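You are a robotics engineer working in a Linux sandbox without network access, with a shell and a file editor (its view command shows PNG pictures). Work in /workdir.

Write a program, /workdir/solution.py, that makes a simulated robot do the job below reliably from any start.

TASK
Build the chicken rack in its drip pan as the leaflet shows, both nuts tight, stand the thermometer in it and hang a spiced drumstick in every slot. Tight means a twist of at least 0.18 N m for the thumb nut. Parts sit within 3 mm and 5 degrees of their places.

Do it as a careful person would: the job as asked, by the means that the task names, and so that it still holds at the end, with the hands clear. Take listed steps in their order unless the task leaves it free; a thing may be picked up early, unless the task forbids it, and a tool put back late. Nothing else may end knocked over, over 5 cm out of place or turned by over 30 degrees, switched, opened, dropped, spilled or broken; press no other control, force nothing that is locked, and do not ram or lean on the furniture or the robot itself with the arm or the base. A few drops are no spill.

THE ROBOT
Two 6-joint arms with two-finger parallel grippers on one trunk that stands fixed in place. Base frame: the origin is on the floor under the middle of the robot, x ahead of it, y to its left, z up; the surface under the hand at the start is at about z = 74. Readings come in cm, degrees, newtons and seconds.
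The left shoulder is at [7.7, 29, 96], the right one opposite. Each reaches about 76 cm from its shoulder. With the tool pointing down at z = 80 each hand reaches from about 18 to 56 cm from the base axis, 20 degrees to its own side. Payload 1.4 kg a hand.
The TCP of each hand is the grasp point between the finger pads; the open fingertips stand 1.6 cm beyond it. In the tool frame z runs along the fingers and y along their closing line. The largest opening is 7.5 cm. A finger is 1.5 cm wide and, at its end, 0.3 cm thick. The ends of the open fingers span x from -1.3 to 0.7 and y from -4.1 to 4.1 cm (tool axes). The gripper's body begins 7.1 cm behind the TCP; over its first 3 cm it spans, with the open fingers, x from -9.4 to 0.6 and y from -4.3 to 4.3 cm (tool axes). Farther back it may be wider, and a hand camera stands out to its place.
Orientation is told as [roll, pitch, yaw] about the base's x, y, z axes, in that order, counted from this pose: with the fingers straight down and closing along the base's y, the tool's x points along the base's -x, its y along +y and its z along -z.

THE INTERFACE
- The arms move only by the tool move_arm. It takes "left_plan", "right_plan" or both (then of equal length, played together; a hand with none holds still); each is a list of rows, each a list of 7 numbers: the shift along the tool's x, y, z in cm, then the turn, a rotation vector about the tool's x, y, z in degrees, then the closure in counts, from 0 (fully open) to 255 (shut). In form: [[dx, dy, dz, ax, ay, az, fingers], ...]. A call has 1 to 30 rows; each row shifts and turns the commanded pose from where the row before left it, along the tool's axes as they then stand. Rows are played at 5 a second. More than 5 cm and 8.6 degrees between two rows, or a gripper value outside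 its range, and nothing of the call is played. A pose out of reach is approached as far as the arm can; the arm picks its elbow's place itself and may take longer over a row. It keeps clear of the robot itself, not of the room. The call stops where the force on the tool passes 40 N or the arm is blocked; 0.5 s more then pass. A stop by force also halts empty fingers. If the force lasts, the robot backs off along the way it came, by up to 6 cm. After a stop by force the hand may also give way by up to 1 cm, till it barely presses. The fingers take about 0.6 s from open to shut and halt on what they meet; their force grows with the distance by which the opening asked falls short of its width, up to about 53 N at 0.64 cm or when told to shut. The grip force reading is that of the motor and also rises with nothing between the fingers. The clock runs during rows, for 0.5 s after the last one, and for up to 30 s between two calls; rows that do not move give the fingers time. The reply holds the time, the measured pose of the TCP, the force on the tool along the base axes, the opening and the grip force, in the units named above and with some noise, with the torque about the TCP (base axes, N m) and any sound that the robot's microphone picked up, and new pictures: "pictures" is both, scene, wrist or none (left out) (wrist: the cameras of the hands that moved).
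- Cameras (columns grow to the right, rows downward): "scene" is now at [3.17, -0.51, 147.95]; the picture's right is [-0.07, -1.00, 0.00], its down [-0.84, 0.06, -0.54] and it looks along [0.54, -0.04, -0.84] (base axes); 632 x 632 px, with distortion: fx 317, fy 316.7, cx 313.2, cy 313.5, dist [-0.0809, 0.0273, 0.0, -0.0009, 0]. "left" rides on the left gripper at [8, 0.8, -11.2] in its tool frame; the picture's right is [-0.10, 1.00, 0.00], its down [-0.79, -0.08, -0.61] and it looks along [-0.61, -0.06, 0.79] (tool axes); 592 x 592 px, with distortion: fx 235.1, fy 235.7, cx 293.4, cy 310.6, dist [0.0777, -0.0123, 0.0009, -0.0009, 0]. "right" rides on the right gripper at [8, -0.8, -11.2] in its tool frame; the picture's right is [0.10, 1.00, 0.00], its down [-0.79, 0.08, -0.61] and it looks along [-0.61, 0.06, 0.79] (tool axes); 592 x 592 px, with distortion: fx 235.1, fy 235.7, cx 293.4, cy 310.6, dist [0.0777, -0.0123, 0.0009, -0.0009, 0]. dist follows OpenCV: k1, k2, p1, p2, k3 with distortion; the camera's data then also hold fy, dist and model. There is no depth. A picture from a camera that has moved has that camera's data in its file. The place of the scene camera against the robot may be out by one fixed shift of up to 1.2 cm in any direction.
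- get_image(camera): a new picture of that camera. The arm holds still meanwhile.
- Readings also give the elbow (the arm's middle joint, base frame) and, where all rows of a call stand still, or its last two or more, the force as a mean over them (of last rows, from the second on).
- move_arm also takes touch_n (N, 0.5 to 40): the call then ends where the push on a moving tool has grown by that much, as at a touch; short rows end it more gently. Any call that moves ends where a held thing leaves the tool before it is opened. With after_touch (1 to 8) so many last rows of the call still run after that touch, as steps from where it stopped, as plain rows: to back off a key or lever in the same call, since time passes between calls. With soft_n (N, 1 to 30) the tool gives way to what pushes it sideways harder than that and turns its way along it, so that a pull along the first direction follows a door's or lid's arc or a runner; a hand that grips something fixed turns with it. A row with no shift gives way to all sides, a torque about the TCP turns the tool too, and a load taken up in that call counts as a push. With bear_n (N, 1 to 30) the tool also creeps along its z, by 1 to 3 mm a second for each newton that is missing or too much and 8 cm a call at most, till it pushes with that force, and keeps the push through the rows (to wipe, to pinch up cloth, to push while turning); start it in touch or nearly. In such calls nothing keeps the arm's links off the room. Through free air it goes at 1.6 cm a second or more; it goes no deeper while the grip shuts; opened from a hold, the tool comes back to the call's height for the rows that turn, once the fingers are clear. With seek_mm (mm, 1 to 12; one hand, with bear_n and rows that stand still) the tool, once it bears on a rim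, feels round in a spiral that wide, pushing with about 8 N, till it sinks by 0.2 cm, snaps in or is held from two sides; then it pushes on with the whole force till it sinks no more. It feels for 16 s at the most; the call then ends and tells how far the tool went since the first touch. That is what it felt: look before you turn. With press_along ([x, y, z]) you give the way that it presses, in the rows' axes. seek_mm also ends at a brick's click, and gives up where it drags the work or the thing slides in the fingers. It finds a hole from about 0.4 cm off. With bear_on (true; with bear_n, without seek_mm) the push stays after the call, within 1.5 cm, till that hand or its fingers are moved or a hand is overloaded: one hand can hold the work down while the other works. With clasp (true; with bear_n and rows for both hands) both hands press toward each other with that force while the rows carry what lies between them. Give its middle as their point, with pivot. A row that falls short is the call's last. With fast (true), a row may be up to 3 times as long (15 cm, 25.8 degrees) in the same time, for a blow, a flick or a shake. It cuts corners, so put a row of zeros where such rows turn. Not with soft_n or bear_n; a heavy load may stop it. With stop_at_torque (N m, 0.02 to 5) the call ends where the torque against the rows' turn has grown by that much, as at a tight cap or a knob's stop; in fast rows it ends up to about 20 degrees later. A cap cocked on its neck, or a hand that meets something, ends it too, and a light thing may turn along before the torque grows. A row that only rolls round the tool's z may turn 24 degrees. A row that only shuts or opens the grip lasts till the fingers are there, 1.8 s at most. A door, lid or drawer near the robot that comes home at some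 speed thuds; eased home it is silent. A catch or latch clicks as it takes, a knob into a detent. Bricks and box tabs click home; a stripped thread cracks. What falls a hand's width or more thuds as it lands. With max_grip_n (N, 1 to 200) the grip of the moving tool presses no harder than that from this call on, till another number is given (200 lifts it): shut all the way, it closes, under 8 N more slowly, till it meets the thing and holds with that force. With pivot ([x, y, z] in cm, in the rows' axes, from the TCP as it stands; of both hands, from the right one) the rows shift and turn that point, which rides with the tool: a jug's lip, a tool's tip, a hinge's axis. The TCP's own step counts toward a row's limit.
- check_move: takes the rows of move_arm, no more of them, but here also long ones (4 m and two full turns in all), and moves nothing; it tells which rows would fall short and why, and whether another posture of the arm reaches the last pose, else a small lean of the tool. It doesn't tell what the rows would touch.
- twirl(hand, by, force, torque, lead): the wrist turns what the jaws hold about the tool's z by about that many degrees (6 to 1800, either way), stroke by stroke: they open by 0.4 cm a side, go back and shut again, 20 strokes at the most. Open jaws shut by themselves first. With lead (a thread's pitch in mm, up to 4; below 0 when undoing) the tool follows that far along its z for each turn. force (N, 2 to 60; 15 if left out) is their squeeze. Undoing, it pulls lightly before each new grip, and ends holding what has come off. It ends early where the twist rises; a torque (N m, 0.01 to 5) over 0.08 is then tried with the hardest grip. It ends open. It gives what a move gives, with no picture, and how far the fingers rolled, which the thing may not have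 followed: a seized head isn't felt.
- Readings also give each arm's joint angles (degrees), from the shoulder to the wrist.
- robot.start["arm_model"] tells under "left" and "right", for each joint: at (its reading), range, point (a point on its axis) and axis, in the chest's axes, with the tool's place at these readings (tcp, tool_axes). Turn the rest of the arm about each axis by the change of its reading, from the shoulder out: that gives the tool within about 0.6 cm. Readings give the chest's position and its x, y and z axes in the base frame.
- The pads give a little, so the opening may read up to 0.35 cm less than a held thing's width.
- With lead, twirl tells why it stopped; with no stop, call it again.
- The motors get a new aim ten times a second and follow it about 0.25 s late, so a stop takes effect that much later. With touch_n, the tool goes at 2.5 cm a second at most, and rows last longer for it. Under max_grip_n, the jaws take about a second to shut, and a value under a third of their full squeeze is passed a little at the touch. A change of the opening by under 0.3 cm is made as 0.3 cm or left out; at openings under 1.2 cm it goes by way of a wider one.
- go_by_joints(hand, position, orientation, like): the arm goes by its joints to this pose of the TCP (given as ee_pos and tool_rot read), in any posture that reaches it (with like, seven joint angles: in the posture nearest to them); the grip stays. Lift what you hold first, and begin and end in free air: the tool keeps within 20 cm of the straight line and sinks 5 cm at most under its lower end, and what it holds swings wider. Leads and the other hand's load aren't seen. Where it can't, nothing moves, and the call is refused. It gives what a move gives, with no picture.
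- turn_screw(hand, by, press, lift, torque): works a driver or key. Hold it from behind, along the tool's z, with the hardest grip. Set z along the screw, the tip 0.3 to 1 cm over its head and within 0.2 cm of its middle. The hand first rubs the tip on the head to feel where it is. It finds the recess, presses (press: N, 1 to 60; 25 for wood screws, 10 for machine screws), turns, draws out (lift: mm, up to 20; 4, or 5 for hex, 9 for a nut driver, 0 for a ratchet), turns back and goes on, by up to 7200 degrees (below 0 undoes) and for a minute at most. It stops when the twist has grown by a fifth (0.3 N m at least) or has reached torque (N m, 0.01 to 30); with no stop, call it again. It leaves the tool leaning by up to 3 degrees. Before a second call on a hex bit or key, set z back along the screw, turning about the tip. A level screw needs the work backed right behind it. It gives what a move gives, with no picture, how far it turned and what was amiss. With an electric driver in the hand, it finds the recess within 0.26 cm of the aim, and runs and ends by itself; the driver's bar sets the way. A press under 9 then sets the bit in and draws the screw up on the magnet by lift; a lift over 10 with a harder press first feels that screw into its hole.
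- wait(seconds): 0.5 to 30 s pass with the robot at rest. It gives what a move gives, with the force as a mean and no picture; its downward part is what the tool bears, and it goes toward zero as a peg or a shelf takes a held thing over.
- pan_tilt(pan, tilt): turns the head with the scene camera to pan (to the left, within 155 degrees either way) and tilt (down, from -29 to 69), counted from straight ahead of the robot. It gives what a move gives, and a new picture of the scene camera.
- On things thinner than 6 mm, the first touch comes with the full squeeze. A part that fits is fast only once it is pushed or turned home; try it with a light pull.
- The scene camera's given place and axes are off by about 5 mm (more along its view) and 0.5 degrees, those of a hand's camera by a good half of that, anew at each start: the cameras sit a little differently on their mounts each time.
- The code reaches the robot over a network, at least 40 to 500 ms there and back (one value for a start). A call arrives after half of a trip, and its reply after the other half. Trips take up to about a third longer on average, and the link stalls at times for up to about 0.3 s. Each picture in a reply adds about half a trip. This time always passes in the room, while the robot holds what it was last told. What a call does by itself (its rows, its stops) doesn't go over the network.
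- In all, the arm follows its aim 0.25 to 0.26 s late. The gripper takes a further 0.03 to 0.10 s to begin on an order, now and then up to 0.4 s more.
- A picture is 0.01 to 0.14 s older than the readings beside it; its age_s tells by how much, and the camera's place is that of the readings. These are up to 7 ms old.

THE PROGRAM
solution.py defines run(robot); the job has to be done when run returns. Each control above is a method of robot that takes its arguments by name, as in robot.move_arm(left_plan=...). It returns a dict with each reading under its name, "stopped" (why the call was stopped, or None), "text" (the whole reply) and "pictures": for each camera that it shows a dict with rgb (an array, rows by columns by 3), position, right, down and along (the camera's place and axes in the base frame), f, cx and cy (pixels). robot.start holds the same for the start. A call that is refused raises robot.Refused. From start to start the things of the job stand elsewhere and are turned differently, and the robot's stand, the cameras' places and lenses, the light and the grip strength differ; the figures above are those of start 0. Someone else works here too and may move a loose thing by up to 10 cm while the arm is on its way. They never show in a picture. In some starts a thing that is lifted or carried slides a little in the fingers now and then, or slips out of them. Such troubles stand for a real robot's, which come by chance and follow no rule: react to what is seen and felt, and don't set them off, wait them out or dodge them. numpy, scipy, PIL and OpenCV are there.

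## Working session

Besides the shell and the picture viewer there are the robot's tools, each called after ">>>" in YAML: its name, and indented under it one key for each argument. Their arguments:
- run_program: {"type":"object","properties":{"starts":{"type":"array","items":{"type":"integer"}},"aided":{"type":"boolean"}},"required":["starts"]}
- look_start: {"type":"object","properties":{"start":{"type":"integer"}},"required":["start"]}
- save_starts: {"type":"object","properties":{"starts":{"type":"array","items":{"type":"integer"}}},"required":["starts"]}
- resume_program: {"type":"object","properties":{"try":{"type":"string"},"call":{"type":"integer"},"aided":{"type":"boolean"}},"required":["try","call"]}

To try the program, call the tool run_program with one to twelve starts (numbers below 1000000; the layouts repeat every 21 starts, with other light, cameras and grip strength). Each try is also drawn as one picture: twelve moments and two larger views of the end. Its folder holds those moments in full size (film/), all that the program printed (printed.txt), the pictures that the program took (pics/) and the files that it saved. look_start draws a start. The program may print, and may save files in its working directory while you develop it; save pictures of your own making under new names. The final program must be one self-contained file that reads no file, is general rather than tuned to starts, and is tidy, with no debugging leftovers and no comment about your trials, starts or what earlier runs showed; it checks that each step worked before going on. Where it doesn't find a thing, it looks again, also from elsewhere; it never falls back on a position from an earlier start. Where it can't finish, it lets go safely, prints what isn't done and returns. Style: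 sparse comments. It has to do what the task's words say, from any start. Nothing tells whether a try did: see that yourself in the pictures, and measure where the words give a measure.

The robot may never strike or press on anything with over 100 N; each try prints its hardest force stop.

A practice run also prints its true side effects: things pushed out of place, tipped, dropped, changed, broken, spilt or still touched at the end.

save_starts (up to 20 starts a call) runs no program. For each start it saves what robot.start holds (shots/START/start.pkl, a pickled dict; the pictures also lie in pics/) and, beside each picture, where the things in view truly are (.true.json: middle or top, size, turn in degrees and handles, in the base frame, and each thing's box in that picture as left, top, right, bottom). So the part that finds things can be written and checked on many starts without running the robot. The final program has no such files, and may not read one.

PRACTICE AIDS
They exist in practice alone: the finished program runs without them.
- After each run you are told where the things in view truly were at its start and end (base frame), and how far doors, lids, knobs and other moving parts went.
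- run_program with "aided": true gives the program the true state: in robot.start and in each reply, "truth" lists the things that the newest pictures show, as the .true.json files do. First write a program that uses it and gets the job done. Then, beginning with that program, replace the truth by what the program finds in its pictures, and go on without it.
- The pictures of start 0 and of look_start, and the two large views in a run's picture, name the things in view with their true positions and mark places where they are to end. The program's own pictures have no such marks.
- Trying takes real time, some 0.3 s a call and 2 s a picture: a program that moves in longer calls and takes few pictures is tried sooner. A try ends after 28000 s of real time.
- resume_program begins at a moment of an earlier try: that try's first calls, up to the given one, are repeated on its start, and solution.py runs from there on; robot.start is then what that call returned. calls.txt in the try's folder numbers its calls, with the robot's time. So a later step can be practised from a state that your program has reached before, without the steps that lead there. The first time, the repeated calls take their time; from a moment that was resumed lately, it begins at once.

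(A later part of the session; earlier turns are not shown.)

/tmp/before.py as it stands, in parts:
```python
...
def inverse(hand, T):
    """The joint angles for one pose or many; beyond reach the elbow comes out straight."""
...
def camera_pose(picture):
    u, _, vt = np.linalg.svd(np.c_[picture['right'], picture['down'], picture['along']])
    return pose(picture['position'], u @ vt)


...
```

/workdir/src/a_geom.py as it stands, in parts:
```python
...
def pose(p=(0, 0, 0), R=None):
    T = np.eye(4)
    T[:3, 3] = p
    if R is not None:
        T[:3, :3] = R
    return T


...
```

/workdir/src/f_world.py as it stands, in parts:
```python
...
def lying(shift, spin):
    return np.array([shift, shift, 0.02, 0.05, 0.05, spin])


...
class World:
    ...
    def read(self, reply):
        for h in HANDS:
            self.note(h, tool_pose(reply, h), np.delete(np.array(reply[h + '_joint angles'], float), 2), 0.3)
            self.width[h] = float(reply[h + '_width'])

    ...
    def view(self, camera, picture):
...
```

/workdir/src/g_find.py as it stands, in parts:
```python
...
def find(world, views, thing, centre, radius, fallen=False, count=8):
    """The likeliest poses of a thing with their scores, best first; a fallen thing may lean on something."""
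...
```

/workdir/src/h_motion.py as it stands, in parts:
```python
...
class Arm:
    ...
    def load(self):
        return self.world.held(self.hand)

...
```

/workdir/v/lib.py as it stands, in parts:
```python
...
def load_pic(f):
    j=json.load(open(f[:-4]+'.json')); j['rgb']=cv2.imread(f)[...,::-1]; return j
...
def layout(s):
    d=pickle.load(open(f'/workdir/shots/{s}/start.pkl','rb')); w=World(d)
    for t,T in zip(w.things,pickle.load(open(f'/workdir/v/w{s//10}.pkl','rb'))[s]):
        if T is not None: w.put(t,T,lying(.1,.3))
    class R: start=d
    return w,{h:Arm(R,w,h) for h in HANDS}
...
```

```bash
cd /workdir
cat src/g_find.py; grep -n "\[-1\]" src/a_geom.py src/b_shape.py src/e_vision.py src/f_world.py src/h_motion.py src/d_arm.py
```

```text
# ---------------------------------------------------------------- finding things

# For each kind: its colour, the turn after which it looks the same, and the ways in which it can lie.
KINDS = {
    'table': (None, 0, [pose()]),
    'leaflet': ('grey', 60, [pose()]),
    'board': ('laden', 180, [pose()]),
    'drumstick': ('orange', 360, [pose(1.9 * Z, Rx(96))]),
    'pan': ('grey', 180, [pose()]),
    'rail': ('grey', 180, [pose()]),
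    'brace': ('grey', 180, [pose(0.6 * Z)]),
    'upright': ('grey', 180, [pose()] + [T for a in (1, -1)
                                         for T in (pose(1.4 * Z, Ry(91.3 * a)), pose(5.1 * Z, Rx(102 * a)))]),
    'block': ('pine', 90, [pose()]),
    'thermometer': ('grey', 360, [pose(1.8 * Z, Rx(90)), pose(1.1 * Z, Rx(77)), pose(4.15 * Z, Rx(180))]),
    'nut': ('black', 0, [pose(), pose(1.8 * Z, Rx(180))] + [pose(1.46 * Z, Rz(a) @ Rx(90)) for a in range(0, 360, 45)]),
}
ALIKE = {'grey': ('grey', 'laden', 'orange', 'black'), 'black': ('black', 'grey'), 'orange': ('orange',),
         'laden': ('laden',), 'pine': ('laden', 'orange', 'grey')}


class Template:
    """Points on, just inside and just outside the outline of a shape in one picture."""

    def __init__(self, shape, T, view, C, count):
        self.view, self.to_camera, self.middle = view, inv(C), apply(T, shape.middle)
        eye = apply(inv(T), C[:3, 3])
        E = max(shape.outline(eye), shape.outline(eye + 2 * X)[:1], key=len)
        total = np.cumsum(np.linalg.norm(E[:, 3:6], axis=1))
        E = E[np.searchsorted(total, (np.arange(count) + 0.5) / count * total[-1])]
        P = E[:, :3]
        across = unit(np.cross(E[:, 3:6], eye - P))
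        across *= np.where((across * E[:, 6:9]).sum(1) < 0, -1, 1)[:, None]
        middles = (P + np.roll(P, count // 3, 0))[::2] / 2
        probes = np.r_[P + 0.6 * across, P - 1.0 * across, P - 0.5 * across, middles]
        on = np.split(shape.hides(eye, 3 * probes - 2 * eye), [count, 2 * count, 3 * count])
        inner = P - np.select(on[1:3], [0.5, 0.3], 0.16)[:, None] * across
        self.inner, self.outer = apply(T, np.r_[inner[~on[0]], middles[on[3]]]), apply(T, probes[:count][~on[0]])
        seen = ~shape.hides(eye, P)
        self.edges = apply(T, P[seen])
        uv, along, outward = (view.project(apply(inv(C) @ T, P + d)) for d in (0, E[:, 3:6], 0.1 * across))
        normal = unit((along - uv)[:, ::-1] * [1, -1])
        self.weights = field_weights(normal * np.sign((normal * (outward - uv)).sum(1))[:, None], E[:, 9])[seen]

    def trim(self, world, thing):
        """Drops the points that are out of sight; gives the share that is left."""
        P = np.r_[self.inner, self.outer, self.edges]
        seen = self.view.inside(apply(self.to_camera, P))
        raised = np.c_[P[:, :2], np.maximum(P[:, 2], TABLE + 0.7)]
        seen &= ~world.hidden(self.view.camera, inv(self.to_camera)[:3, 3], raised, thing)
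        a, b, c = np.split(seen, [len(self.inner), len(P) - len(self.edges)])
        self.inner, self.outer, self.edges, self.weights = self.inner[a], self.outer[b], self.edges[c], self.weights[c]
        return min(part.sum() / max(len(part), 1) for part in (a, b, c))

    def read(self, image, points, moves):
        """The picture's values at the points, for each shift of the shape, or each shift and turn about its middle."""
        if moves.shape[1] > 3:
            points = (points - self.middle) @ rolled(*moves[:, 3:].T).transpose(0, 2, 1) + self.middle
        P = apply(self.to_camera, points + moves[:, None, :3])
        return self.view.at(image, self.view.project(P.astype(np.float32)))

    def contrast(self, image, moves):
        return self.read(image, self.inner, moves).mean(1) - self.read(image, self.outer, moves).mean(1)

    def sharpness(self, blur, moves):
        return (self.read(self.view.edge_field(blur), self.edges, moves) * self.weights).sum(2).mean(1)


def ground(world, P):
    """The height of the table, a board or the pan's floor under each point."""
    height = np.full(len(P), TABLE)
    for t in world.all('board') + world.all('pan'):
        if t.known:
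            over = t.shape.distance(apply(inv(world.pose(t)), P) * [1, 1, 0] + 0.15 * Z) < 0
            height[over] = TABLE + (BOARD if t.kind == 'board' else FLOOR)
    return height


def on_table(world, P, inset=0.0):
    table = world.one('table')
    return (abs(apply(inv(table.local), P))[:, :2] < np.array(TABLE_HALF) - inset).all(1) | (not table.known)


def spots(world, centre, radius, step):
    line = np.arange(-radius, radius + 0.1, step)
    P = np.stack(np.meshgrid(line, line, [0]), -1).reshape(-1, 3)
    P = P[np.linalg.norm(P, axis=1) <= radius] + [*centre[:2], TABLE]
    return P[on_table(world, P, (0, -5))]


class Finder:
    """Searches one picture for a thing that lies on the table."""

    def __init__(self, world, view, thing):
        self.world, self.view, self.thing = world.then(view), view, thing
        self.camera = self.world.camera(view.camera)[0]
        self.colour, self.period, self.rests = KINDS[thing.kind]
        self.step, self.turn = 1.0 if thing.shape.extent > 17 else 0.6, min(20, 90 / thing.shape.extent)
        self.image = self.unexplained() if self.colour else None

    def unexplained(self):
        """The map of the thing's colour, toned down where the robot or another thing accounts for it."""
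        world, view = self.world, self.view
        mask = np.zeros(view.rgb.shape[:2], np.uint8)
        alike = [t for t in world.things if t.kind == 'leaflet' or KINDS[t.kind][0] in ALIKE[self.colour]]
        bodies = [(t.shape.solids[self.colour == 'black' and t.kind == 'pan':], world.pose(t))
                  for t in alike if t.known and t is not self.thing]
        bodies += [(gripper_shape(round(world.width[h], 1)).solids, world.pose(h)) for h in HANDS]
        for solids, T in bodies + [(STAND.solids, pose())]:
            for *_, corners in solids:
                t = np.linspace(0, 1, 9 if np.ptp(corners) > 20 else 1)[:, None, None, None]
                P = apply(inv(self.camera) @ T, (corners + t * (corners[:8, None] - corners)).reshape(-1, 3))
                P = P[P[:, 2] > 0.5 * abs(P[:, :2]).max(1)]
                if len(P):
                    hull = cv2.convexHull(view.project(P).round().astype(np.int32))
                    cv2.fillConvexPoly(mask, hull, 1)
                    cv2.polylines(mask, [hull], True, 1, 2)
        return np.where(mask, 0.2 * view.colour(self.colour), view.colour(self.colour))

    def guesses(self, grid, fallen, by_edges):
        """Rough poses with their scores."""
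        grid, found = grid[self.view.inside(apply(inv(self.camera), grid), -20)], []
        for rest in self.rests[:None if fallen else 1] if len(grid) else ():
            for yaw in np.arange(-self.period / 2, self.period / 2 + 0.1, self.turn):
                T = pose(grid.mean(0), Rz(yaw)) @ rest
                template = Template(self.thing.shape, T, self.view, self.camera, 48)
                if not (len(template.edges) and len(template.outer)):
                    continue
                moves = grid - grid.mean(0)
                if by_edges:
                    scores = template.sharpness(2.5, moves)
                else:
                    moves = moves[template.read(self.image, template.inner[-2:], moves).max(1) > 0.15]
                    moves = moves[template.read(self.image, template.inner[::7], moves).mean(1) > 0.3]
                    scores = template.contrast(self.image, moves) + template.sharpness(2.5, moves)
                for _ in range(12 if len(moves) else 0):
                    best = scores.argmax()
                    found.append((scores[best], shifted(T, moves[best])))
                    scores[np.linalg.norm(moves - moves[best], axis=1) < 2] = -1
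        return found


def distinct(found, count):
    picked = []
    for score, T in sorted(found, key=lambda f: -f[0]):
        if score > 0 and len(picked) < count and all(norm(gap(T, U) * np.repeat([1, 0.05], 3)) > 2 for _, U in picked):
            picked.append((score, T))
    return picked


def refine(finders, T, spread, rng):
    """The pose near T that fits all the pictures best, with its score."""
    thing, judges = finders[0].thing, []
    for f in finders:
        template = Template(thing.shape, T, f.view, f.camera, 110)
        pixels = f.view.f[0] / norm(f.camera[:3, 3] - T[:3, 3])
        weight = template.trim(f.world, thing) ** 2 * min(1, pixels * thing.shape.extent / 20)
        judges += [(f, template, weight, pixels)] * bool(weight > 0.03)
    best, scores, n = np.zeros((1, 6)), np.zeros(1), 7 * np.count_nonzero(spread) ** 2
    for scale in (0.8, 0.5, 0.25, 0.1) if judges else ():
        moves, scores = np.r_[best, rng.choice(best, n) + rng.normal(size=(n, 6)) * spread * scale], 0
        for f, template, weight, pixels in judges:
            sharpness = template.sharpness(2.5 if scale * pixels > 2 else 1.2, moves)
            contrast = sharpness if f.image is None else template.contrast(f.image, moves)
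            scores += weight * (1.4 * sharpness + 0.6 * contrast)
        best = moves[np.argsort(-scores)[:1 + n // 64]]
    middle = apply(T, thing.shape.middle)
    return (scores.max() / (sum(judge[2] for judge in judges) + 0.2),
            pose(middle + best[0, :3], rolled(*best[0, 3:])) @ pose(-middle) @ T)


def find(world, views, thing, centre, radius, fallen=False, count=8):
    """The likeliest poses of a thing with their scores, best first; a fallen thing may lean on something."""
    finders = [Finder(world, view, thing) for view in views]
    first, found = finders[0], []
    grid = spots(world, centre, radius, first.step)
    modes = [True] if first.image is None else [False, True] if fallen and radius < 16 else [False]
    guesses = [g for f in finders for by_edges in modes for g in distinct(f.guesses(grid, fallen, by_edges), count)]
    for _, T in distinct(guesses, 3 * count):
        T = shifted(T, (ground(world, T[None, :3, 3])[0] - TABLE) * Z * bool(MASS.get(thing.kind)))
        spread = np.r_[first.step, first.step, 0, 0, 0, 0.7 * min(first.turn, first.period)]
        score, T = refine(finders, T, spread, world.rng)
        found.append((score, T))
        for size in (2, 1, 0.5) if fallen else ():
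            score, T = refine(finders, T, size * np.repeat([0.8, 6 + first.turn / 3], 3), world.rng)
            sunk = TABLE - (apply(T, thing.shape.balls[:, :3])[:, 2] - thing.shape.balls[:, 3]).min()
            found.append((score - 0.07 - 0.15 * max(sunk - 0.3, 0), T))
    return distinct(found, 3 * count)
src/h_motion.py:119:            return min(tree, key=lambda branch: norm((branch[-1] - q) * LEVER))
src/h_motion.py:128:                T = forward(self.hand, mine[rng.integers(len(mine))][-1])
src/h_motion.py:131:            step = np.clip(aim, *LIMITS.T) - branch[-1]
src/h_motion.py:132:            q = branch[-1] + step * min(1, rng.choice([5, 12, 30]) / (norm(step * LEVER) + 1e-6))
src/h_motion.py:133:            if free(branch[-1], q):
src/h_motion.py:136:                if free(q, rest[-1]):
src/h_motion.py:137:                    path, short = (mine[-1] + rest[::-1])[::-1 if i % 2 else 1], []
src/h_motion.py:177:                before = before @ twist(rows[-1])
src/h_motion.py:191:        terms = side, side * abs(own + self.drag[-1] * burden), own, np.ones(6), side, np.ones(6)
src/h_motion.py:195:        self.drag_doubt[-1] = self.drag_doubt[:, -1] = 0
src/h_motion.py:196:        self.drag[-1], self.drag_doubt[-1, -1] = mass, (0.4 * mass) ** 2
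src/h_motion.py:245:        end = self.world.base(self.hand) @ forward(self.hand, np.clip(path[-1], *LIMITS.T))
src/h_motion.py:291:        u = np.r_[u, [0.3 * u[-1], 0 * Z]]
```

```bash
cd /workdir && sed -n 1,298p src/f_world.py
```

```text
# ---------------------------------------------------------------- what is known of the room

PLAY_SD = np.array([0.06, 0.06, 0.07, 0.12, 0.12, 0.1])
SLACK = np.array([0.15, 0.08, 0.06, 0.07, 0.1, 0.08])
ARM_ERRORS = {
    'offset': (0, [1.0, 1.0, 1.0, 1.8, 1.8, 1.8]),
    'play': (0, PLAY_SD),
    'slack': (SLACK, 0.7 * SLACK),
    'sag': ([0, 0.04, 0.05, 0.5, 0.5, 0], [0, 0.04, 0.05, 0.3, 0.3, 0]),
    'base': (0, [0.5, 0.5, 0.4, 0.6, 0.6, 0.1]),
    'mount': (0, [0.2, 0.2, 0.35, 0.25, 0.25, 0.25]),
}
HEAD_SD = np.array([0.6, 0.6, 0.9, 0.5, 0.5, 0.5])
SEEN, SURE = 0.45, 0.75
FAINT = {'block': 0.6}
PAD = 0.8 * Z
ROUND = ('nut', 'thermometer', 'drumstick')
MASS = {'pan': 0, 'upright': 0.15, 'brace': 0.1, 'rail': 0.4, 'drumstick': 0.08, 'thermometer': 0.03, 'nut': 0.01,
        'block': 0.08}
BALANCE = {'upright': 4.5, 'drumstick': -1.9, 'thermometer': 3.3}


def twist(x):
    return pose(x[:3], turn(x[3:]))


def twist_of(T):
    return np.r_[T[:3, 3], turn_of(T)]


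def adjoint(T):
    A = np.zeros((6, 6))
    A[:3, :3] = A[3:, 3:] = T[:3, :3]
    A[:3, 3:] = np.radians(np.cross(T[:3, 3], T[:3, :3].T).T)
    return A


def tool_pose(reply, hand):
    return pose(reply[hand + '_ee_pos'], rolled(*reply[hand + '_tool_rot']) @ DOWN)


def lying(shift, spin):
    return np.array([shift, shift, 0.02, 0.05, 0.05, spin])


def whole(thing, apart):
    """The pan for a part that sits in it, unless that part is to be taken by itself."""
    return thing.parent if isinstance(thing.parent, Thing) and thing not in apart else thing


class Thing:
    def __init__(self, kind, slot):
        self.kind, self.shape, self.slot = kind, SHAPES[kind], slot
        self.local = np.eye(4)
        self.parent = None
        self.known = self.lost = self.done = False
        self.free = np.ones(6)


class Match:
    """The edge points of one thing in one picture."""

    def __init__(self, thing, shape, points, relative, J):
        self.thing, self.shape, self.points, self.relative, self.J = thing, shape, points, relative, J
        self.share = self.firm = 0.0

    def linearise(self, view, x):
        M = self.relative @ twist(x)
        P = apply(M, self.points[:, :3])
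        self.uv, D = view.slope(P)
        D = D @ M[:3, :3]
        piece = np.einsum('nij,nj->ni', D, self.points[:, 3:6])
        normal = unit(piece[:, ::-1] * [1, -1])
        outward = np.einsum('nij,nj->ni', D, self.points[:, 6:9])
        self.normal = normal * np.where((normal * outward).sum(1) < 0, -1, 1)[:, None]
        self.length = np.minimum(np.linalg.norm(piece, axis=1) / 4, 1)
        self.flow = np.concatenate([D, np.radians(np.cross(self.points[:, None, :3], D))], 2)
        self.A = np.einsum('ni,nij->nj', self.normal, self.flow)
        self.noise = np.hypot(0.6, self.shape.rough * view.f[0] / P[:, 2])

    def spread(self, cov):
        return np.sqrt(np.maximum(np.einsum('ni,ij,nj->n', self.A, cov, self.A), 0))

    def measure(self, view, reach):
        """Normal equations for the pose; a common outward bias of the edges is left free."""
        reach = np.maximum(reach, 2.5 * self.noise)
        offset, clear = view.find_edges(self.uv, self.normal, self.points[:, 9], reach)
        scale = np.maximum(self.noise, reach / 3)
        weight = self.length * clear / (1 + (offset / scale / 1.5) ** 2) ** 2 / (1.3 * scale) ** 2
        self.good = (abs(offset) < 1.8 * self.noise) & (clear > 0.2)
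        ways = self.length[:, None] * (self.normal @ circle(16)[:8, :2].T) ** 2
        self.share = self.length @ self.good / self.length.sum()
        self.firm = min(self.share, 0.1 + ((self.good @ ways + 0.7) / (ways.sum(0) + 0.7)).min())
        A = np.c_[self.A, 0.7 * self.noise]
        H, g = A.T @ (weight[:, None] * A), A.T @ (weight * offset)
        k = H[:6, 6] / (H[6, 6] + 1)
        return H[:6, :6] - np.outer(k, H[6, :6]), g[:6] - k * g[6]


class World:
    """One Kalman filter over the errors of the arms and cameras and the poses of all things."""

    def __init__(self, start):
        self.size = 0
        self.rng = np.random.default_rng(0)
        self.slots = {(h, part): self.reserve() for h in HANDS for part in ARM_ERRORS}
        self.slots['head'] = self.reserve()
        counts = {'upright': 2, 'nut': 2, 'board': 2, 'drumstick': 2 * len(SLOTS)}
        self.things = [Thing(kind, self.reserve()) for kind in SHAPES for _ in range(counts.get(kind, 1))]
        self.x = np.zeros(self.size)
        sd = np.zeros(self.size)
        sd[self.slots['head']] = HEAD_SD
        self.q, self.told, self.width, self.mount = {}, {}, {}, {}
        self.side = {h: np.zeros(6) for h in HANDS}
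        for h in HANDS:
            for part, prior in ARM_ERRORS.items():
                self.x[self.slots[h, part]], sd[self.slots[h, part]] = prior
        self.P = np.diag(sd ** 2)
        self.read(start)
        self.aim, self.adrift = dict(self.told), set()
        self.head = camera_pose(start['pictures']['scene'])
        for h in HANDS:
            self.mount[h] = inv(self.told[h]) @ camera_pose(start['pictures'][h])

    def reserve(self):
        self.size += 6
        return slice(self.size - 6, self.size)

    def all(self, kind):
        return [t for t in self.things if t.kind == kind]

    def one(self, kind):
        return self.all(kind)[0]

    def held(self, hand):
        return next((t for t in self.things if t.known and t.parent == hand), None)

    def read(self, reply):
        for h in HANDS:
            self.note(h, tool_pose(reply, h), np.delete(np.array(reply[h + '_joint angles'], float), 2), 0.3)
            self.width[h] = float(reply[h + '_width'])

    def note(self, hand, T, q, weight):
        """Takes in the tool's pose as read, with joint angles that count by the given weight."""
        F, trust = forward(hand, q), np.array([4, 4, 4, 1, 1, 1])
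        J = jacobian(hand, q, F[:3, 3]) * trust[:, None]
        q = q + np.linalg.solve(J.T @ J + weight * np.eye(6), J.T @ (gap(F, T) * trust))
        if hand in self.q:
            moved = np.maximum(abs(q - self.q[hand]) - 0.06, 0)
            self.shake(hand, moved / 3 + moved.max() / 15)
            self.side[hand] = np.clip(self.side[hand] + (q - self.q[hand]) / (SLACK + 0.05), -1, 1)
        self.q[hand], self.told[hand] = q, T

    def shake(self, hand, amount):
        keep, i = np.exp(-amount * np.ones(6)), self.slots[hand, 'play']
        self.x[i] *= keep
        self.P[i] *= keep[:, None]
        self.P[:, i] *= keep
        self.P[i, i] += np.diag((1 - keep ** 2) * PLAY_SD ** 2)

    def torque(self, hand, q):
        load = self.held(hand)
        return weight_torque(hand, q) + (MASS[load.kind] * self.burden(hand, q) if load else 0)

    def burden(self, hand, q):
        """The joints' torques for each kilogram of what the hand holds."""
        load = self.held(hand)
        if not load:
            return np.zeros(6)
        return force_torque(hand, q, -9.81 * Z, apply(load.local, BALANCE.get(load.kind, 0) * Z))

    def error(self, hand, part):
        return self.x[self.slots[hand, part]]

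    def joint_error(self, hand, q, side=None):
        return (self.error(hand, 'offset') + self.error(hand, 'play') + self.error(hand, 'sag') * self.torque(hand, q)
                - self.error(hand, 'slack') * (self.side[hand] if side is None else side))

    def base(self, hand):
        return pose(shoulder(hand)) @ twist(self.error(hand, 'base')) @ pose(-shoulder(hand))

    def joints(self, hand):
        return self.q[hand] + self.joint_error(hand, self.q[hand])

    def frame(self, what):
        """The pose of a thing, a hand or the room, and how it hangs on the state."""
        if isinstance(what, Thing):
            return self.attached(self.frame(what.parent), what.local, what.slot)
        J = np.zeros((6, self.size))
        if what is None:
            return np.eye(4), J
        q = self.joints(what)
        T = forward(what, q)
        own = np.kron(np.eye(2), T[:3, :3].T) @ jacobian(what, q, T[:3, 3])
        J[:, self.slots[what, 'offset']] = J[:, self.slots[what, 'play']] = own
        J[:, self.slots[what, 'sag']] = own * self.torque(what, q)
        J[:, self.slots[what, 'slack']] = -own * self.side[what]
        J[:, self.slots[what, 'base']] = adjoint(inv(T) @ pose(shoulder(what)))
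        return self.base(what) @ T, J

    @staticmethod
    def attached(frame, local, slot):
        J = adjoint(inv(local)) @ frame[1]
        J[:, slot] += np.eye(6)
        return frame[0] @ local, J

    def camera(self, name):
        if name == 'scene':
            i = self.slots['head']
            return self.attached(self.frame(None), self.head @ twist(self.x[i]), i)
        i = self.slots[name, 'mount']
        return self.attached(self.frame(name), self.mount[name] @ twist(self.x[i]), i)

    def pose(self, what):
        if isinstance(what, Thing):
            return self.pose(what.parent) @ what.local
        return np.eye(4) if what is None else self.base(what) @ forward(what, self.joints(what))

    def relative(self, thing, to):
        (T, J), (B, K) = self.frame(thing), self.frame(to)
        return inv(B) @ T, J - adjoint(inv(T) @ B) @ K

    def put(self, thing, T, sd, parent=None):
        thing.local, thing.parent, thing.known, thing.free = inv(self.pose(parent)) @ T, parent, True, np.ones(6)
        self.P[thing.slot] = 0
        self.P[:, thing.slot] = 0
        self.loosen(thing, sd)

    def loosen(self, thing, sd, axes=np.eye(3), about=None):
        """Adds doubt along and about the given axes, which stand at the thing's origin or at a given point."""
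        T = self.pose(thing)
        A = adjoint(inv(T) @ pose(T[:3, 3] if about is None else about, axes)) * np.outer(thing.free, sd)
        self.P[thing.slot, thing.slot] += A @ A.T

    def hand_over(self, thing, parent):
        local, J = self.relative(thing, parent)
        self.P[thing.slot] = J @ self.P
        self.P[:, thing.slot] = self.P @ J.T
        thing.local, thing.parent = local, parent

    def respin(self, thing, spin):
        """Turns the frame of a thing that looks the same after that turn."""
        A = adjoint(inv(spin))
        self.P[thing.slot] = A @ self.P[thing.slot]
        self.P[:, thing.slot] = self.P[:, thing.slot] @ A.T
        thing.local = thing.local @ spin

    def assume(self, thing, miss, sd):
        """Takes it as measured that miss(the thing's pose in its parent) is zero."""
        r = np.asarray(miss(thing.local), float)
        J = np.zeros((len(r), self.size))
        J[:, thing.slot] = np.array([miss(thing.local @ twist(1e-3 * e)) - r for e in np.eye(6)]).T * 1e3
        K = self.P @ J.T @ np.linalg.inv(J @ self.P @ J.T + np.diag(np.square(sd)))
        self.correct(-K @ r, K @ J @ self.P)

    def correct(self, change, gained):
        self.P -= (gained + gained.T) / 2
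        self.x += change
        for t in self.things:
            t.local = t.local @ twist(change[t.slot])

    def state(self):
        return self.x.copy(), self.P.copy(), [t.local for t in self.things]

    def restore(self, state):
        self.x[:], self.P[:] = state[:2]
        for t, local in zip(self.things, state[2]):
            t.local = local

    def unsettle(self, thing, size, jump=0.0):
        """Allows for a slide of about that size in the fingers or on the ground, from a random start."""
        T, sd = pose(self.pose(thing)[:3, 3]), lying(1, min(40 / thing.shape.extent, 12)) * [1, 1, 0, 0, 0, 1]
        if thing.parent in HANDS:
            T, sd = self.pose(thing.parent) @ pose(PAD), np.array([1, 0.15, 1, 2, 12, 2])
            sd[3:] *= 2.5 if thing.kind in ROUND else 1
        elif thing.parent:
            sd = np.array([1, 1, 1, 4, 4, 4])
        own = inv(self.pose(thing)) @ T
        slide = own @ twist(self.rng.normal(size=6) * sd * jump) @ inv(own)
        thing.local = thing.local @ twist(thing.free * twist_of(slide))
        self.loosen(thing, sd * size, T[:3, :3], T[:3, 3])

    def overlap(self, thing):
        """How deep the edges of a thing, or the core of one without edges, lie in other things."""
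        P = apply(self.pose(thing), (thing.shape.edges if len(thing.shape.edges) else thing.shape.balls)[:, :3])
        others = [t for t in self.things if t.known and thing not in (t, t.parent)]
        return -min(t.shape.distance(apply(inv(self.pose(t)), P), np.zeros(len(P))).min(initial=0) for t in others)

    def match(self, views, things, skip=(), search=True):
        """Fits what is in sight to the pictures; gives the edges found and sought, for wholes and for the things."""
        sums = collections.defaultdict(lambda: np.zeros(2))
        for view in views:
            for m in self.then(view).see(view, skip, search):
                shares = np.array([m.firm, FAINT.get(m.thing.kind, 1)])
                sums[whole(m.thing, things)] += math.sqrt(m.length.sum()) * shares
        return sums
```

```bash
cd /workdir && sed -n 363,440p src/f_world.py; grep -n "def outline" -A32 src/b_shape.py; cat ed.py; cat v/lib.py | head -40
```

```text
        return out

    def behind_robot(self, camera, eye, P):
        out = STAND.hides(eye, P, 1.0 * (camera == 'scene'))
        for h in HANDS:
            T, (_, points, axes) = self.pose(h), chain(h, self.joints(h))
            grow = 0.1 if h == camera else 0.4
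            out |= gripper_shape(round(self.width[h], 1)).hides(apply(inv(T), eye), apply(inv(T), P), grow)
            if h != camera:
                balls, D = arm_balls(h, points, axes) - eye, P - eye
                t = np.clip(balls @ D.T / (D * D).sum(1), 0, 1)
                out |= (np.linalg.norm(t[..., None] * D - balls[:, None], axis=2) < ARM_RADII[:, None]).any(0)
        return out

    def matches(self, view, skip):
        C, K = self.camera(view.camera)
        found = []
        for t in self.things:
            if t.known and t not in skip and (t.kind != 'table' or view.camera == 'scene'):
                T, J = self.frame(t)
                M = inv(C) @ T
                E = t.shape.outline(inv(M)[:3, 3])
                E = E[view.inside(apply(M, E[:, :3]))]
                ends = view.project(apply(M, E[:, :3] + E[:, 3:6])) - view.project(apply(M, E[:, :3]))
                share = np.clip(np.linalg.norm(ends, axis=1) / 2.5, 1e-3, 1)
                E[:, 3:6] /= share[:, None]
                E = E[np.diff(np.floor(np.cumsum(share)), prepend=0) > 0]
                found.append(Match(t, t.shape, E, M, J - adjoint(inv(M)) @ K))
        if not found:
            return []
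        hidden = self.hidden(view.camera, C[:3, 3], np.vstack([apply(C @ m.relative, m.points[:, :3]) for m in found]))
        for m, mask in zip(found, np.split(hidden, np.cumsum([len(m.points) for m in found]))):
            m.points = m.points[~mask]
        return [m for m in found if len(m.points) >= 8]

    def see_fingers(self, view):
        """Learns from the open fingers in the picture how a hand's camera sits on its mount."""
        hand, i = view.camera, self.slots[view.camera, 'mount']
        mount, shape = self.mount[hand] @ twist(self.x[i]), gripper_shape(OPEN)
        J = np.zeros((6, self.size))
        J[:, i] = -adjoint(mount)
        match = Match(None, shape, np.c_[shape.edges[:, :9], shape.edges[:, 12]], inv(mount), J)
        self.fit(view, [match], 0.6)
        return match.firm

    def see(self, view, skip=(), search=True):
        matches = self.matches(view, skip)
        if matches:
            self.fit(view, matches, 0.4, search)
        return matches

    def fit(self, view, matches, enough, search=True):
        J = np.vstack([m.J for m in matches])
        jitter = []
        for m in matches:
            P = m.points[:, :3]
            shift = 0.3 * m.shape.rough + 0.15 * norm(apply(m.relative, P.mean(0))) / view.f[0]
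            A = adjoint(pose(P.mean(0))) * np.repeat([shift, math.degrees(shift / (norm(P.std(0)) + 0.5))], 3)
            jitter.append(A @ A.T)
        S = J @ self.P @ J.T + block_diag(*jitter)
        blocks = [slice(6 * k, 6 * k + 6) for k in range(len(matches))]
        x, eye = np.zeros(len(S)), np.eye(len(S))

        def solve(x, reach, use):
            H, g = np.zeros_like(S), np.zeros(len(S))
            for m, i in zip(matches, blocks):
                m.linearise(view, x[i])
                own, pull = m.measure(view, np.full(len(m.points), reach))
                if use(m):
                    H[i, i], g[i] = own, pull + own @ x[i]
            cov = np.linalg.solve(eye + S @ H, S)
            return cov @ g, cov, H

        # First the errors that shift the whole picture, then those of single things.
        x = self.search(view, matches, blocks, x, S) if search else x
        own = {m: self.P[m.thing.slot, m.thing.slot] if m.thing else S for m in matches}
        steady = [m for m in matches if not search or np.mean(m.spread(own[m])) < 3] or matches
        for reach in (6, 4, 3):
92:    def outline(self, eye):
93-        """Edge points that face the eye: place, piece of edge, outward direction, look."""
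94-        E = self.edges
95-        ray = unit(eye - E[:, :3])
96-        a, b = (ray * E[:, 6:9]).sum(1), (ray * E[:, 9:12]).sum(1)
97-        rim = a * b < 0
98-        keep = np.where(E[:, 13] == FACE, b > 0.04, rim)
99-        rows = [np.c_[E[:, :6], E[:, 6:9] + rim[:, None] * E[:, 9:12], E[:, 12]][keep]]
100-        r, z, nr, nz, length, look = self.smooth.T
101-        c = (nr * r + nz * (z - eye[2])) / (nr * math.hypot(eye[0], eye[1]) + 1e-9)
102-        for sign in (1, -1) if len(r) else ():
103-            t = math.atan2(eye[1], eye[0]) + sign * np.arccos(np.clip(c, -1, 1))
104-            u = np.c_[np.cos(t), np.sin(t), 0 * t]
105-            P = r[:, None] * u + np.outer(z, Z)
106-            N = nr[:, None] * u + np.outer(nz, Z)
107-            rows.append(np.c_[P, unit(np.cross(N, eye - P)) * length[:, None], N, look][abs(c) < 1])
108-        return np.vstack(rows)
109-
110-    def hides(self, eye, P, grow=-0.015):
111-        D = P - eye
112-        length = np.linalg.norm(D, axis=1)
113-        hidden = np.zeros(len(P), bool)
114-        for planes, middle, radius, _ in self.solids:
115-            t = np.clip(D @ (middle - eye) / length ** 2, 0, 1)
116-            near = np.flatnonzero(~hidden & (np.linalg.norm(eye + t[:, None] * D - middle, axis=1) < radius + grow))
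117-            if len(near):
118-                gap = planes[:, :3] @ eye + planes[:, 3] - grow
119-                rate = D[near] @ planes[:, :3].T + 1e-12
120-                t = -gap / rate
121-                enter = np.where(rate < 0, t, 0).max(1)
122-                leave = np.where(rate > 0, t, 1).min(1)
123-                hidden[near] = np.minimum(leave, 1) > np.maximum(enter, 0)
124-        return hidden
def _p(p):
    import glob
    return glob.glob('/workdir/src/%s_*.py'%p)[0] if len(p)==1 else p
def sub(p,a,b,new):
    p=_p(p); s=open(p).read(); i=s.index(a); j=s.index(b,i+1) if b else len(s); open(p,'w').write(s[:i]+new+s[j:])
def rep(p,a,b,n=1):
    p=_p(p); s=open(p).read(); assert s.count(a)==n or (n==0 and a in s),(a,s.count(a)); open(p,'w').write(s.replace(a,b))
import glob,pickle,json,sys,time,os
for f in sorted(glob.glob('/workdir/src/[a-z]_*.py')): exec(compile(open(f).read(),f,'exec'))
np.set_printoptions(precision=2,suppress=True,linewidth=190)
KIND={'drip pan':'pan','rack upright':'upright','cross brace':'brace','slotted rail':'rail','oven thermometer':'thermometer','spiced drumstick':'drumstick','thumb nut':'nut'}
MID={'pan':1,'upright':8.2,'brace':0,'rail':1,'thermometer':0,'drumstick':0,'nut':.9}
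def true_pose(t):
    k=KIND[t['name']]
    R=Rz(t['yaw'])@Rx(t['tilt']) if k in('drumstick','thermometer') else Rz(t['yaw']+90)
    return k,pose(np.array(t['centre'])-R[:,2]*MID[k],R)
def overlay(w,view,size=600,box=None,skip=()):
    ms=w.matches(view,skip); im=np.clip(view.rgb[...,::-1],0,255).astype(np.uint8)
    c,h=(view.size/2,view.size[0]/2) if box is None else (np.array(box[:2]),box[2])
    k=size/(2*h); M=np.array([[k,0,size/2-k*c[0]],[0,k,size/2-k*c[1]]]); im=cv2.warpAffine(im,M,(size,size),flags=cv2.INTER_CUBIC)
    for m in ms:
        m.linearise(view,np.zeros(6)); m.measure(view,np.full(len(m.points),2.))
        for p,g in zip(m.uv,m.good): cv2.circle(im,tuple(((M[:,:2]@p+M[:,2])*8).round().astype(int).tolist()),6,(0,255,0) if g else (255,0,255),-1,cv2.LINE_AA,3)
    return im if view.camera=='scene' else im[::-1,::-1].copy()
def sheet(ims,cols,out='/workdir/v/a.png'):
    H=max(i.shape[0] for i in ims);W=max(i.shape[1] for i in ims)
    ims=[cv2.copyMakeBorder(i,0,H-i.shape[0],0,W-i.shape[1],0) for i in ims]
    while len(ims)%cols: ims.append(ims[0]*0)
    cv2.imwrite(out,np.vstack([np.hstack(ims[i:i+cols]) for i in range(0,len(ims),cols)]))
def load_pic(f):
    j=json.load(open(f[:-4]+'.json')); j['rgb']=cv2.imread(f)[...,::-1]; return j
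def load_log(d,want=lambda n:True):
    L=pickle.load(open('/workdir/runs/%s/log.pkl'%d,'rb'))
    F=sorted(glob.glob('/workdir/runs/%s/pics/*.png'%d),key=lambda f:int(os.path.basename(f).split('_')[0]))
    N=[(p['rgb'],c) for n,kw,r in L[1:] for c,p in (r.get('pictures') or {}).items()]
    F=F[-len(N):] if len(F)-3>=len(N) else F[3:]
    M={k:f for k,f in zip(N,F)}; assert all(k[1] in f for k,f in M.items())
    for n,kw,r in L:
        if r.get('pictures'): r={**r,'pictures':{c:{**p,'rgb':p['rgb'] and want(p['rgb']) and cv2.imread(M[p['rgb'],c])[...,::-1],'n':p['rgb']} for c,p in r['pictures'].items()}}
        yield n,kw,r
def layout(s):
    d=pickle.load(open(f'/workdir/shots/{s}/start.pkl','rb')); w=World(d)
    for t,T in zip(w.things,pickle.load(open(f'/workdir/v/w{s//10}.pkl','rb'))[s]):
        if T is not None: w.put(t,T,lying(.1,.3))
    class R: start=d
    return w,{h:Arm(R,w,h) for h in HANDS}
def surveyed(s):
```

```bash
cd /workdir && sed -n 40,60p v/lib.py; cat > v/t40.py <<'E'
exec(open('/workdir/v/lib.py').read())
import traceback
w,arms=layout(2); d=pickle.load(open('/workdir/shots/2/start.pkl','rb'))
views=[w.view(c,d['pictures'][c]) for c in ('scene','left','right')]
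for kind in GRIPS:
    b=w.one(kind); c=b.local[:3,3].copy(); b.known=False
    try: t0=time.time(); print(kind,c,[(round(s,2),T[:3,3]) for s,T in find(w,views,b,c,15,True)[:2]],time.time()-t0)
    except Exception: traceback.print_exc()
    b.known=True
E
v/py v/t40.py
```

```text
def surveyed(s):
    d=pickle.load(open(sorted(glob.glob(f'/workdir/runs/02[67]_start{s}/ck*.pkl'))[0],'rb'))
    class R: start=pickle.load(open('/workdir/shots/0/start.pkl','rb'))
    j=Job(R) if 'Job' in globals() else Carrier(R); w=j.world; vars(w).update(d['w'])
    for t,v in zip(w.things,d['things']): vars(t).update(v)
    b=w.one('block'); 
    if s==4: w.put(b,pose((45,-46,74)),lying(.1,.1))
    if s==0:
        for t,p in zip(w.all('nut'),((32,-38,74),(43,-47,74))): w.put(t,pose(p),lying(.1,.1))
    if s==2: w.put(w.one('table'),pose((52.5,-2.5,74)),lying(.1,.1))
    if j.pan.local[0,0]<0: w.respin(j.pan,pose(R=Rz(180)))
    return j,w
pan [38.6 -5.4 74. ] [(np.float64(0.56), array([38.22, -4.85, 75.29])), (np.float64(0.5), array([35.05, -5.15, 77.5 ]))] 8.762889385223389
upright [ 27.5 -38.2  74. ] [(np.float64(0.44), array([ 27.4 , -37.58,  74.  ])), (np.float64(0.28), array([ 25.61, -31.7 ,  76.21]))] 10.892134189605713
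brace [34.5 45.5 74.6] [(np.float64(0.68), array([36.89, 46.01, 74.6 ])), (np.float64(0.67), array([30.56, 44.03, 74.6 ]))] 2.5433013439178467
rail [39.2 32.8 74. ] [(np.float64(0.68), array([39.54, 32.3 , 74.59])), (np.float64(0.5), array([35.18, 32.59, 74.  ]))] 7.288710594177246
nut [ 81.18 -28.41  74.  ] [(np.float64(0.02), array([ 71.95, -37.82,  74.  ])), (np.float64(0.01), array([ 73.39, -40.03,  75.46]))] 2.4659204483032227
thermometer [ 44.4 -35.5  75.8] [(np.float64(0.52), array([ 44.74, -33.36,  75.8 ])), (np.float64(0.46), array([ 37.86, -45.93,  78.15]))] 8.244777202606201
drumstick [24.1 17.1 76.5] [(np.float64(1.09), array([24.34, 16.64, 76.7 ])), (np.float64(0.71), array([23.76, 12.8 , 79.27]))] 6.780985593795776
block [ 75.9  -24.89  74.  ] [(np.float64(0.11), array([ 64.74, -36.07,  78.09])), (np.float64(0.11), array([ 85.63, -45.39,  79.99]))] 2.567257881164551
```

```bash
cd /workdir && cat > v/t41.py <<'E'
exec(open('/workdir/v/lib.py').read())
import traceback
for names in (('255_right','257_right','259_right','262_scene'),('277_right','279_right','282_right','285_scene')):
    w,arms=layout(2); views=[]
    w.q['left']=PARK.copy()
    for n in names:
        p=load_pic('/workdir/runs/040_start170/pics/%s.png'%n); c=n.split('_')[1]
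        if c!='scene': w.q[c]=inverse(c,camera_pose(p)@inv(w.mount[c]))
        else: w.q['right']=PARK.copy()
        views.append(w.view(c,p))
    for t,x in zip(w.all('upright'),(-1,1)): w.put(t,w.pose(w.one('pan'))@pose((x*SPAN,0,FLOOR)),lying(.1,.1),w.one('pan'))
    b=w.one('brace'); b.known=False
    for c,r in ((np.array([38.6,-5.5,76]),15),(w.one('table').local[:3,3]+[12-TABLE_HALF[0],-38,2],21)):
        try: print([(round(s,2),T[:3,3]) for s,T in find(w,views,b,c,r,True)[:3]])
        except Exception: traceback.print_exc()
E
v/py v/t41.py
```

```text
[(np.float64(0.45), array([39.48,  4.1 , 74.98])), (np.float64(0.42), array([37.59,  3.49, 75.4 ])), (np.float64(0.42), array([42.58,  4.61, 74.6 ]))]Traceback (most recent call last):
  File "/workdir/v/t41.py", line 14, in <module>
    try: print([(round(s,2),T[:3,3]) for s,T in find(w,views,b,c,r,True)[:3]])
                                                ~~~~^^^^^^^^^^^^^^^^^^^^
  File "/workdir/src/g_find.py", line 186, in find
    score, T = refine(finders, T, size * np.repeat([0.8, 6 + first.turn / 3], 3), world.rng)
               ~~~~~~^^^^^^^^^^^^^^^^^^^^^^^^^^^^^^^^^^^^^^^^^^^^^^^^^^^^^^^^^^^^^^^^^^^^^^^
  File "/workdir/src/g_find.py", line 156, in refine
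    template = Template(thing.shape, T, f.view, f.camera, 110)
  File "/workdir/src/g_find.py", line 31, in __init__
    E = E[np.searchsorted(total, (np.arange(count) + 0.5) / count * total[-1])]
                                                                    ~~~~~^^^^
IndexError: index -1 is out of bounds for axis 0 with size 0
Traceback (most recent call last):
  File "/workdir/v/t41.py", line 14, in <module>
    try: print([(round(s,2),T[:3,3]) for s,T in find(w,views,b,c,r,True)[:3]])
                                                ~~~~^^^^^^^^^^^^^^^^^^^^
  File "/workdir/src/g_find.py", line 186, in find
    score, T = refine(finders, T, size * np.repeat([0.8, 6 + first.turn / 3], 3), world.rng)
               ~~~~~~^^^^^^^^^^^^^^^^^^^^^^^^^^^^^^^^^^^^^^^^^^^^^^^^^^^^^^^^^^^^^^^^^^^^^^^
  File "/workdir/src/g_find.py", line 156, in refine
    template = Template(thing.shape, T, f.view, f.camera, 110)
  File "/workdir/src/g_find.py", line 31, in __init__
    E = E[np.searchsorted(total, (np.arange(count) + 0.5) / count * total[-1])]
                                                                    ~~~~~^^^^
IndexError: index -1 is out of bounds for axis 0 with size 0
Traceback (most recent call last):
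  File "/workdir/v/t41.py", line 14, in <module>
    try: print([(round(s,2),T[:3,3]) for s,T in find(w,views,b,c,r,True)[:3]])
                                                ~~~~^^^^^^^^^^^^^^^^^^^^
  File "/workdir/src/g_find.py", line 186, in find
    score, T = refine(finders, T, size * np.repeat([0.8, 6 + first.turn / 3], 3), world.rng)
               ~~~~~~^^^^^^^^^^^^^^^^^^^^^^^^^^^^^^^^^^^^^^^^^^^^^^^^^^^^^^^^^^^^^^^^^^^^^^^
  File "/workdir/src/g_find.py", line 156, in refine
    template = Template(thing.shape, T, f.view, f.camera, 110)
  File "/workdir/src/g_find.py", line 31, in __init__
    E = E[np.searchsorted(total, (np.arange(count) + 0.5) / count * total[-1])]
                                                                    ~~~~~^^^^
IndexError: index -1 is out of bounds for axis 0 with size 0
```

```bash
cd /workdir && sed -i 's/except Exception: traceback.print_exc()/except Exception:\n            tb=sys.exc_info()[2]\n            while tb.tb_next: tb=tb.tb_next\n            L=tb.tb_frame.f_locals; print(L["T"],L["eye"],len(L["shape"].edges),np.unique(L["shape"].edges[:,13],return_counts=True))/' v/t41.py && v/py v/t41.py; sed -n 1,91p src/b_shape.py
```

```text
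[(np.float64(0.45), array([39.48,  4.1 , 74.98])), (np.float64(0.42), array([37.59,  3.49, 75.4 ])), (np.float64(0.42), array([42.58,  4.61, 74.6 ]))]
[[ -0.28   0.94   0.19  19.34]
 [ -0.9   -0.19  -0.38 -42.33]
 [ -0.32  -0.28   0.9   76.53]
 [  0.     0.     0.     1.  ]] [-48.58 -11.37   1.49] 360 (array([1.]), array([360]))
[[ 0.92 -0.19  0.33 45.54]
 [ 0.    0.87  0.49  2.48]
 [-0.38 -0.46  0.8  75.35]
 [ 0.    0.    0.    1.  ]] [-11.89 -38.54   0.17] 360 (array([1.]), array([360]))
[[  0.56  -0.6    0.57  31.61]
 [  0.56   0.78   0.27 -32.47]
 [ -0.61   0.17   0.78  73.95]
 [  0.     0.     0.     1.  ]] [-32.88  -0.54   0.47] 360 (array([1.]), array([360]))

# ---------------------------------------------------------------- shapes

ANY, DARK, ORANGE, METAL, BRIGHT = range(5)
RIM, FACE = range(2)


class Shape:
    """Edges that show in a picture, convex solids that hide them or can be hit, and balls that can hit."""

    def __init__(self, step=0.4, rough=0.015):
        self.step = step
        self.rough = rough
        self.edges = np.zeros((0, 14))
        self.smooth = np.zeros((0, 6))
        self.solids = []
        self.balls = np.zeros((0, 4))
        self.extent, self.low, self.high = 0.0, np.zeros(3), np.zeros(3)

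    @property
    def middle(self):
        return (self.low + self.high) / 2

    def solid(self, points):
        points = np.asarray(points, float)
        planes = np.unique(ConvexHull(points).equations.round(5), axis=0)
        middle = (points.min(0) + points.max(0)) / 2
        self.solids.append((planes, middle, np.linalg.norm(points - middle, axis=1).max(), points))
        self.extent = max(self.extent, np.linalg.norm(points, axis=1).max())
        self.low, self.high = np.minimum(self.low, points.min(0)), np.maximum(self.high, points.max(0))

    def edge(self, a, b, n1, n2, look, shows):
        """An edge between two faces; it shows on the RIM of the body, or when the second FACE does."""
        a, b = np.asarray(a, float), np.asarray(b, float)
        n = max(1, round(norm(b - a) / self.step))
        t = (np.arange(n)[:, None] + 0.5) / n
        rest = np.r_[(b - a) / n, n1, n2, look, shows]
        self.edges = np.vstack([self.edges, np.c_[a + t * (b - a), np.tile(rest, (n, 1))]])

    def face(self, outline, z, up, look, shows=FACE):
        """A level face whose outline runs anticlockwise."""
        P = np.c_[np.asarray(outline, float), np.full(len(outline), z)]
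        for a, b in zip(P, np.roll(P, -1, 0)):
            self.edge(a, b, unit(np.cross(b - a, Z)), up * Z, look, shows)

    def corners(self, outline, z0, z1, look):
        P = np.c_[np.asarray(outline, float), np.zeros(len(outline))]
        N = unit(np.cross(np.roll(P, -1, 0) - P, Z))
        for i, p in enumerate(P):
            self.edge(p + z0 * Z, p + z1 * Z, N[i - 1], N[i], look, RIM)

    def block(self, x0, x1, y0, y1, z0, z1):
        self.solid([(x, y, z) for x in (x0, x1) for y in (y0, y1) for z in (z0, z1)])

    def plate(self, x0, x1, y0, y1, z0, z1, look=METAL):
        """A box whose sides mirror the ground, so that only its level faces show."""
        self.face(rectangle(x0, x1, y0, y1), z1, 1, look)
        self.face(rectangle(x0, x1, y0, y1), z0, -1, look)
        self.block(x0, x1, y0, y1, z0, z1)

    def box(self, x0, x1, y0, y1, z0, z1, look):
        self.face(rectangle(x0, x1, y0, y1), z1, 1, look, RIM)
        self.face(rectangle(x0, x1, y0, y1), z0, -1, look, RIM)
        self.corners(rectangle(x0, x1, y0, y1), z0, z1, look)
        self.block(x0, x1, y0, y1, z0, z1)

    def ring(self, x, r, z, out, up, look, shows=FACE):
        n = max(14, round(6.3 * r / self.step))
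        u = circle(n)
        rest = np.tile(np.r_[up * Z, look, shows], (n, 1))
        self.edges = np.vstack([self.edges, np.c_[x * X + r * u + z * Z, np.cross(Z, u) * 6.3 * r / n, out * u, rest]])

    def lathe(self, profile, look):
        """A smooth surface about the z axis, from (radius, z) pairs with z rising."""
        p = np.asarray(profile, float)
        d = np.diff(p, axis=0)
        rows = np.c_[(p[1:] + p[:-1]) / 2, unit(d)[:, ::-1] * [1, -1], np.hypot(*d.T), np.full(len(d), look)]
        self.smooth = np.vstack([self.smooth, rows])

    def round_solid(self, profile, sides=12):
        self.solid(np.vstack([r * circle(sides) + z * Z for r, z in profile]))

    def cylinder(self, r, z0, z1, look, shows=FACE):
        self.ring(0, r, z1, 1, 1, look, shows)
        self.ring(0, r, z0, 1, -1, look, shows)
        self.lathe([(r, z) for z in np.linspace(z0, z1, 2 + round((z1 - z0) / 0.3))], look)
        self.round_solid([(r, z0), (r, z1)])

    def beads(self, a, b, count, r):
        self.balls = np.vstack([self.balls, np.c_[np.linspace(a, b, count), np.full(count, r)]])
```

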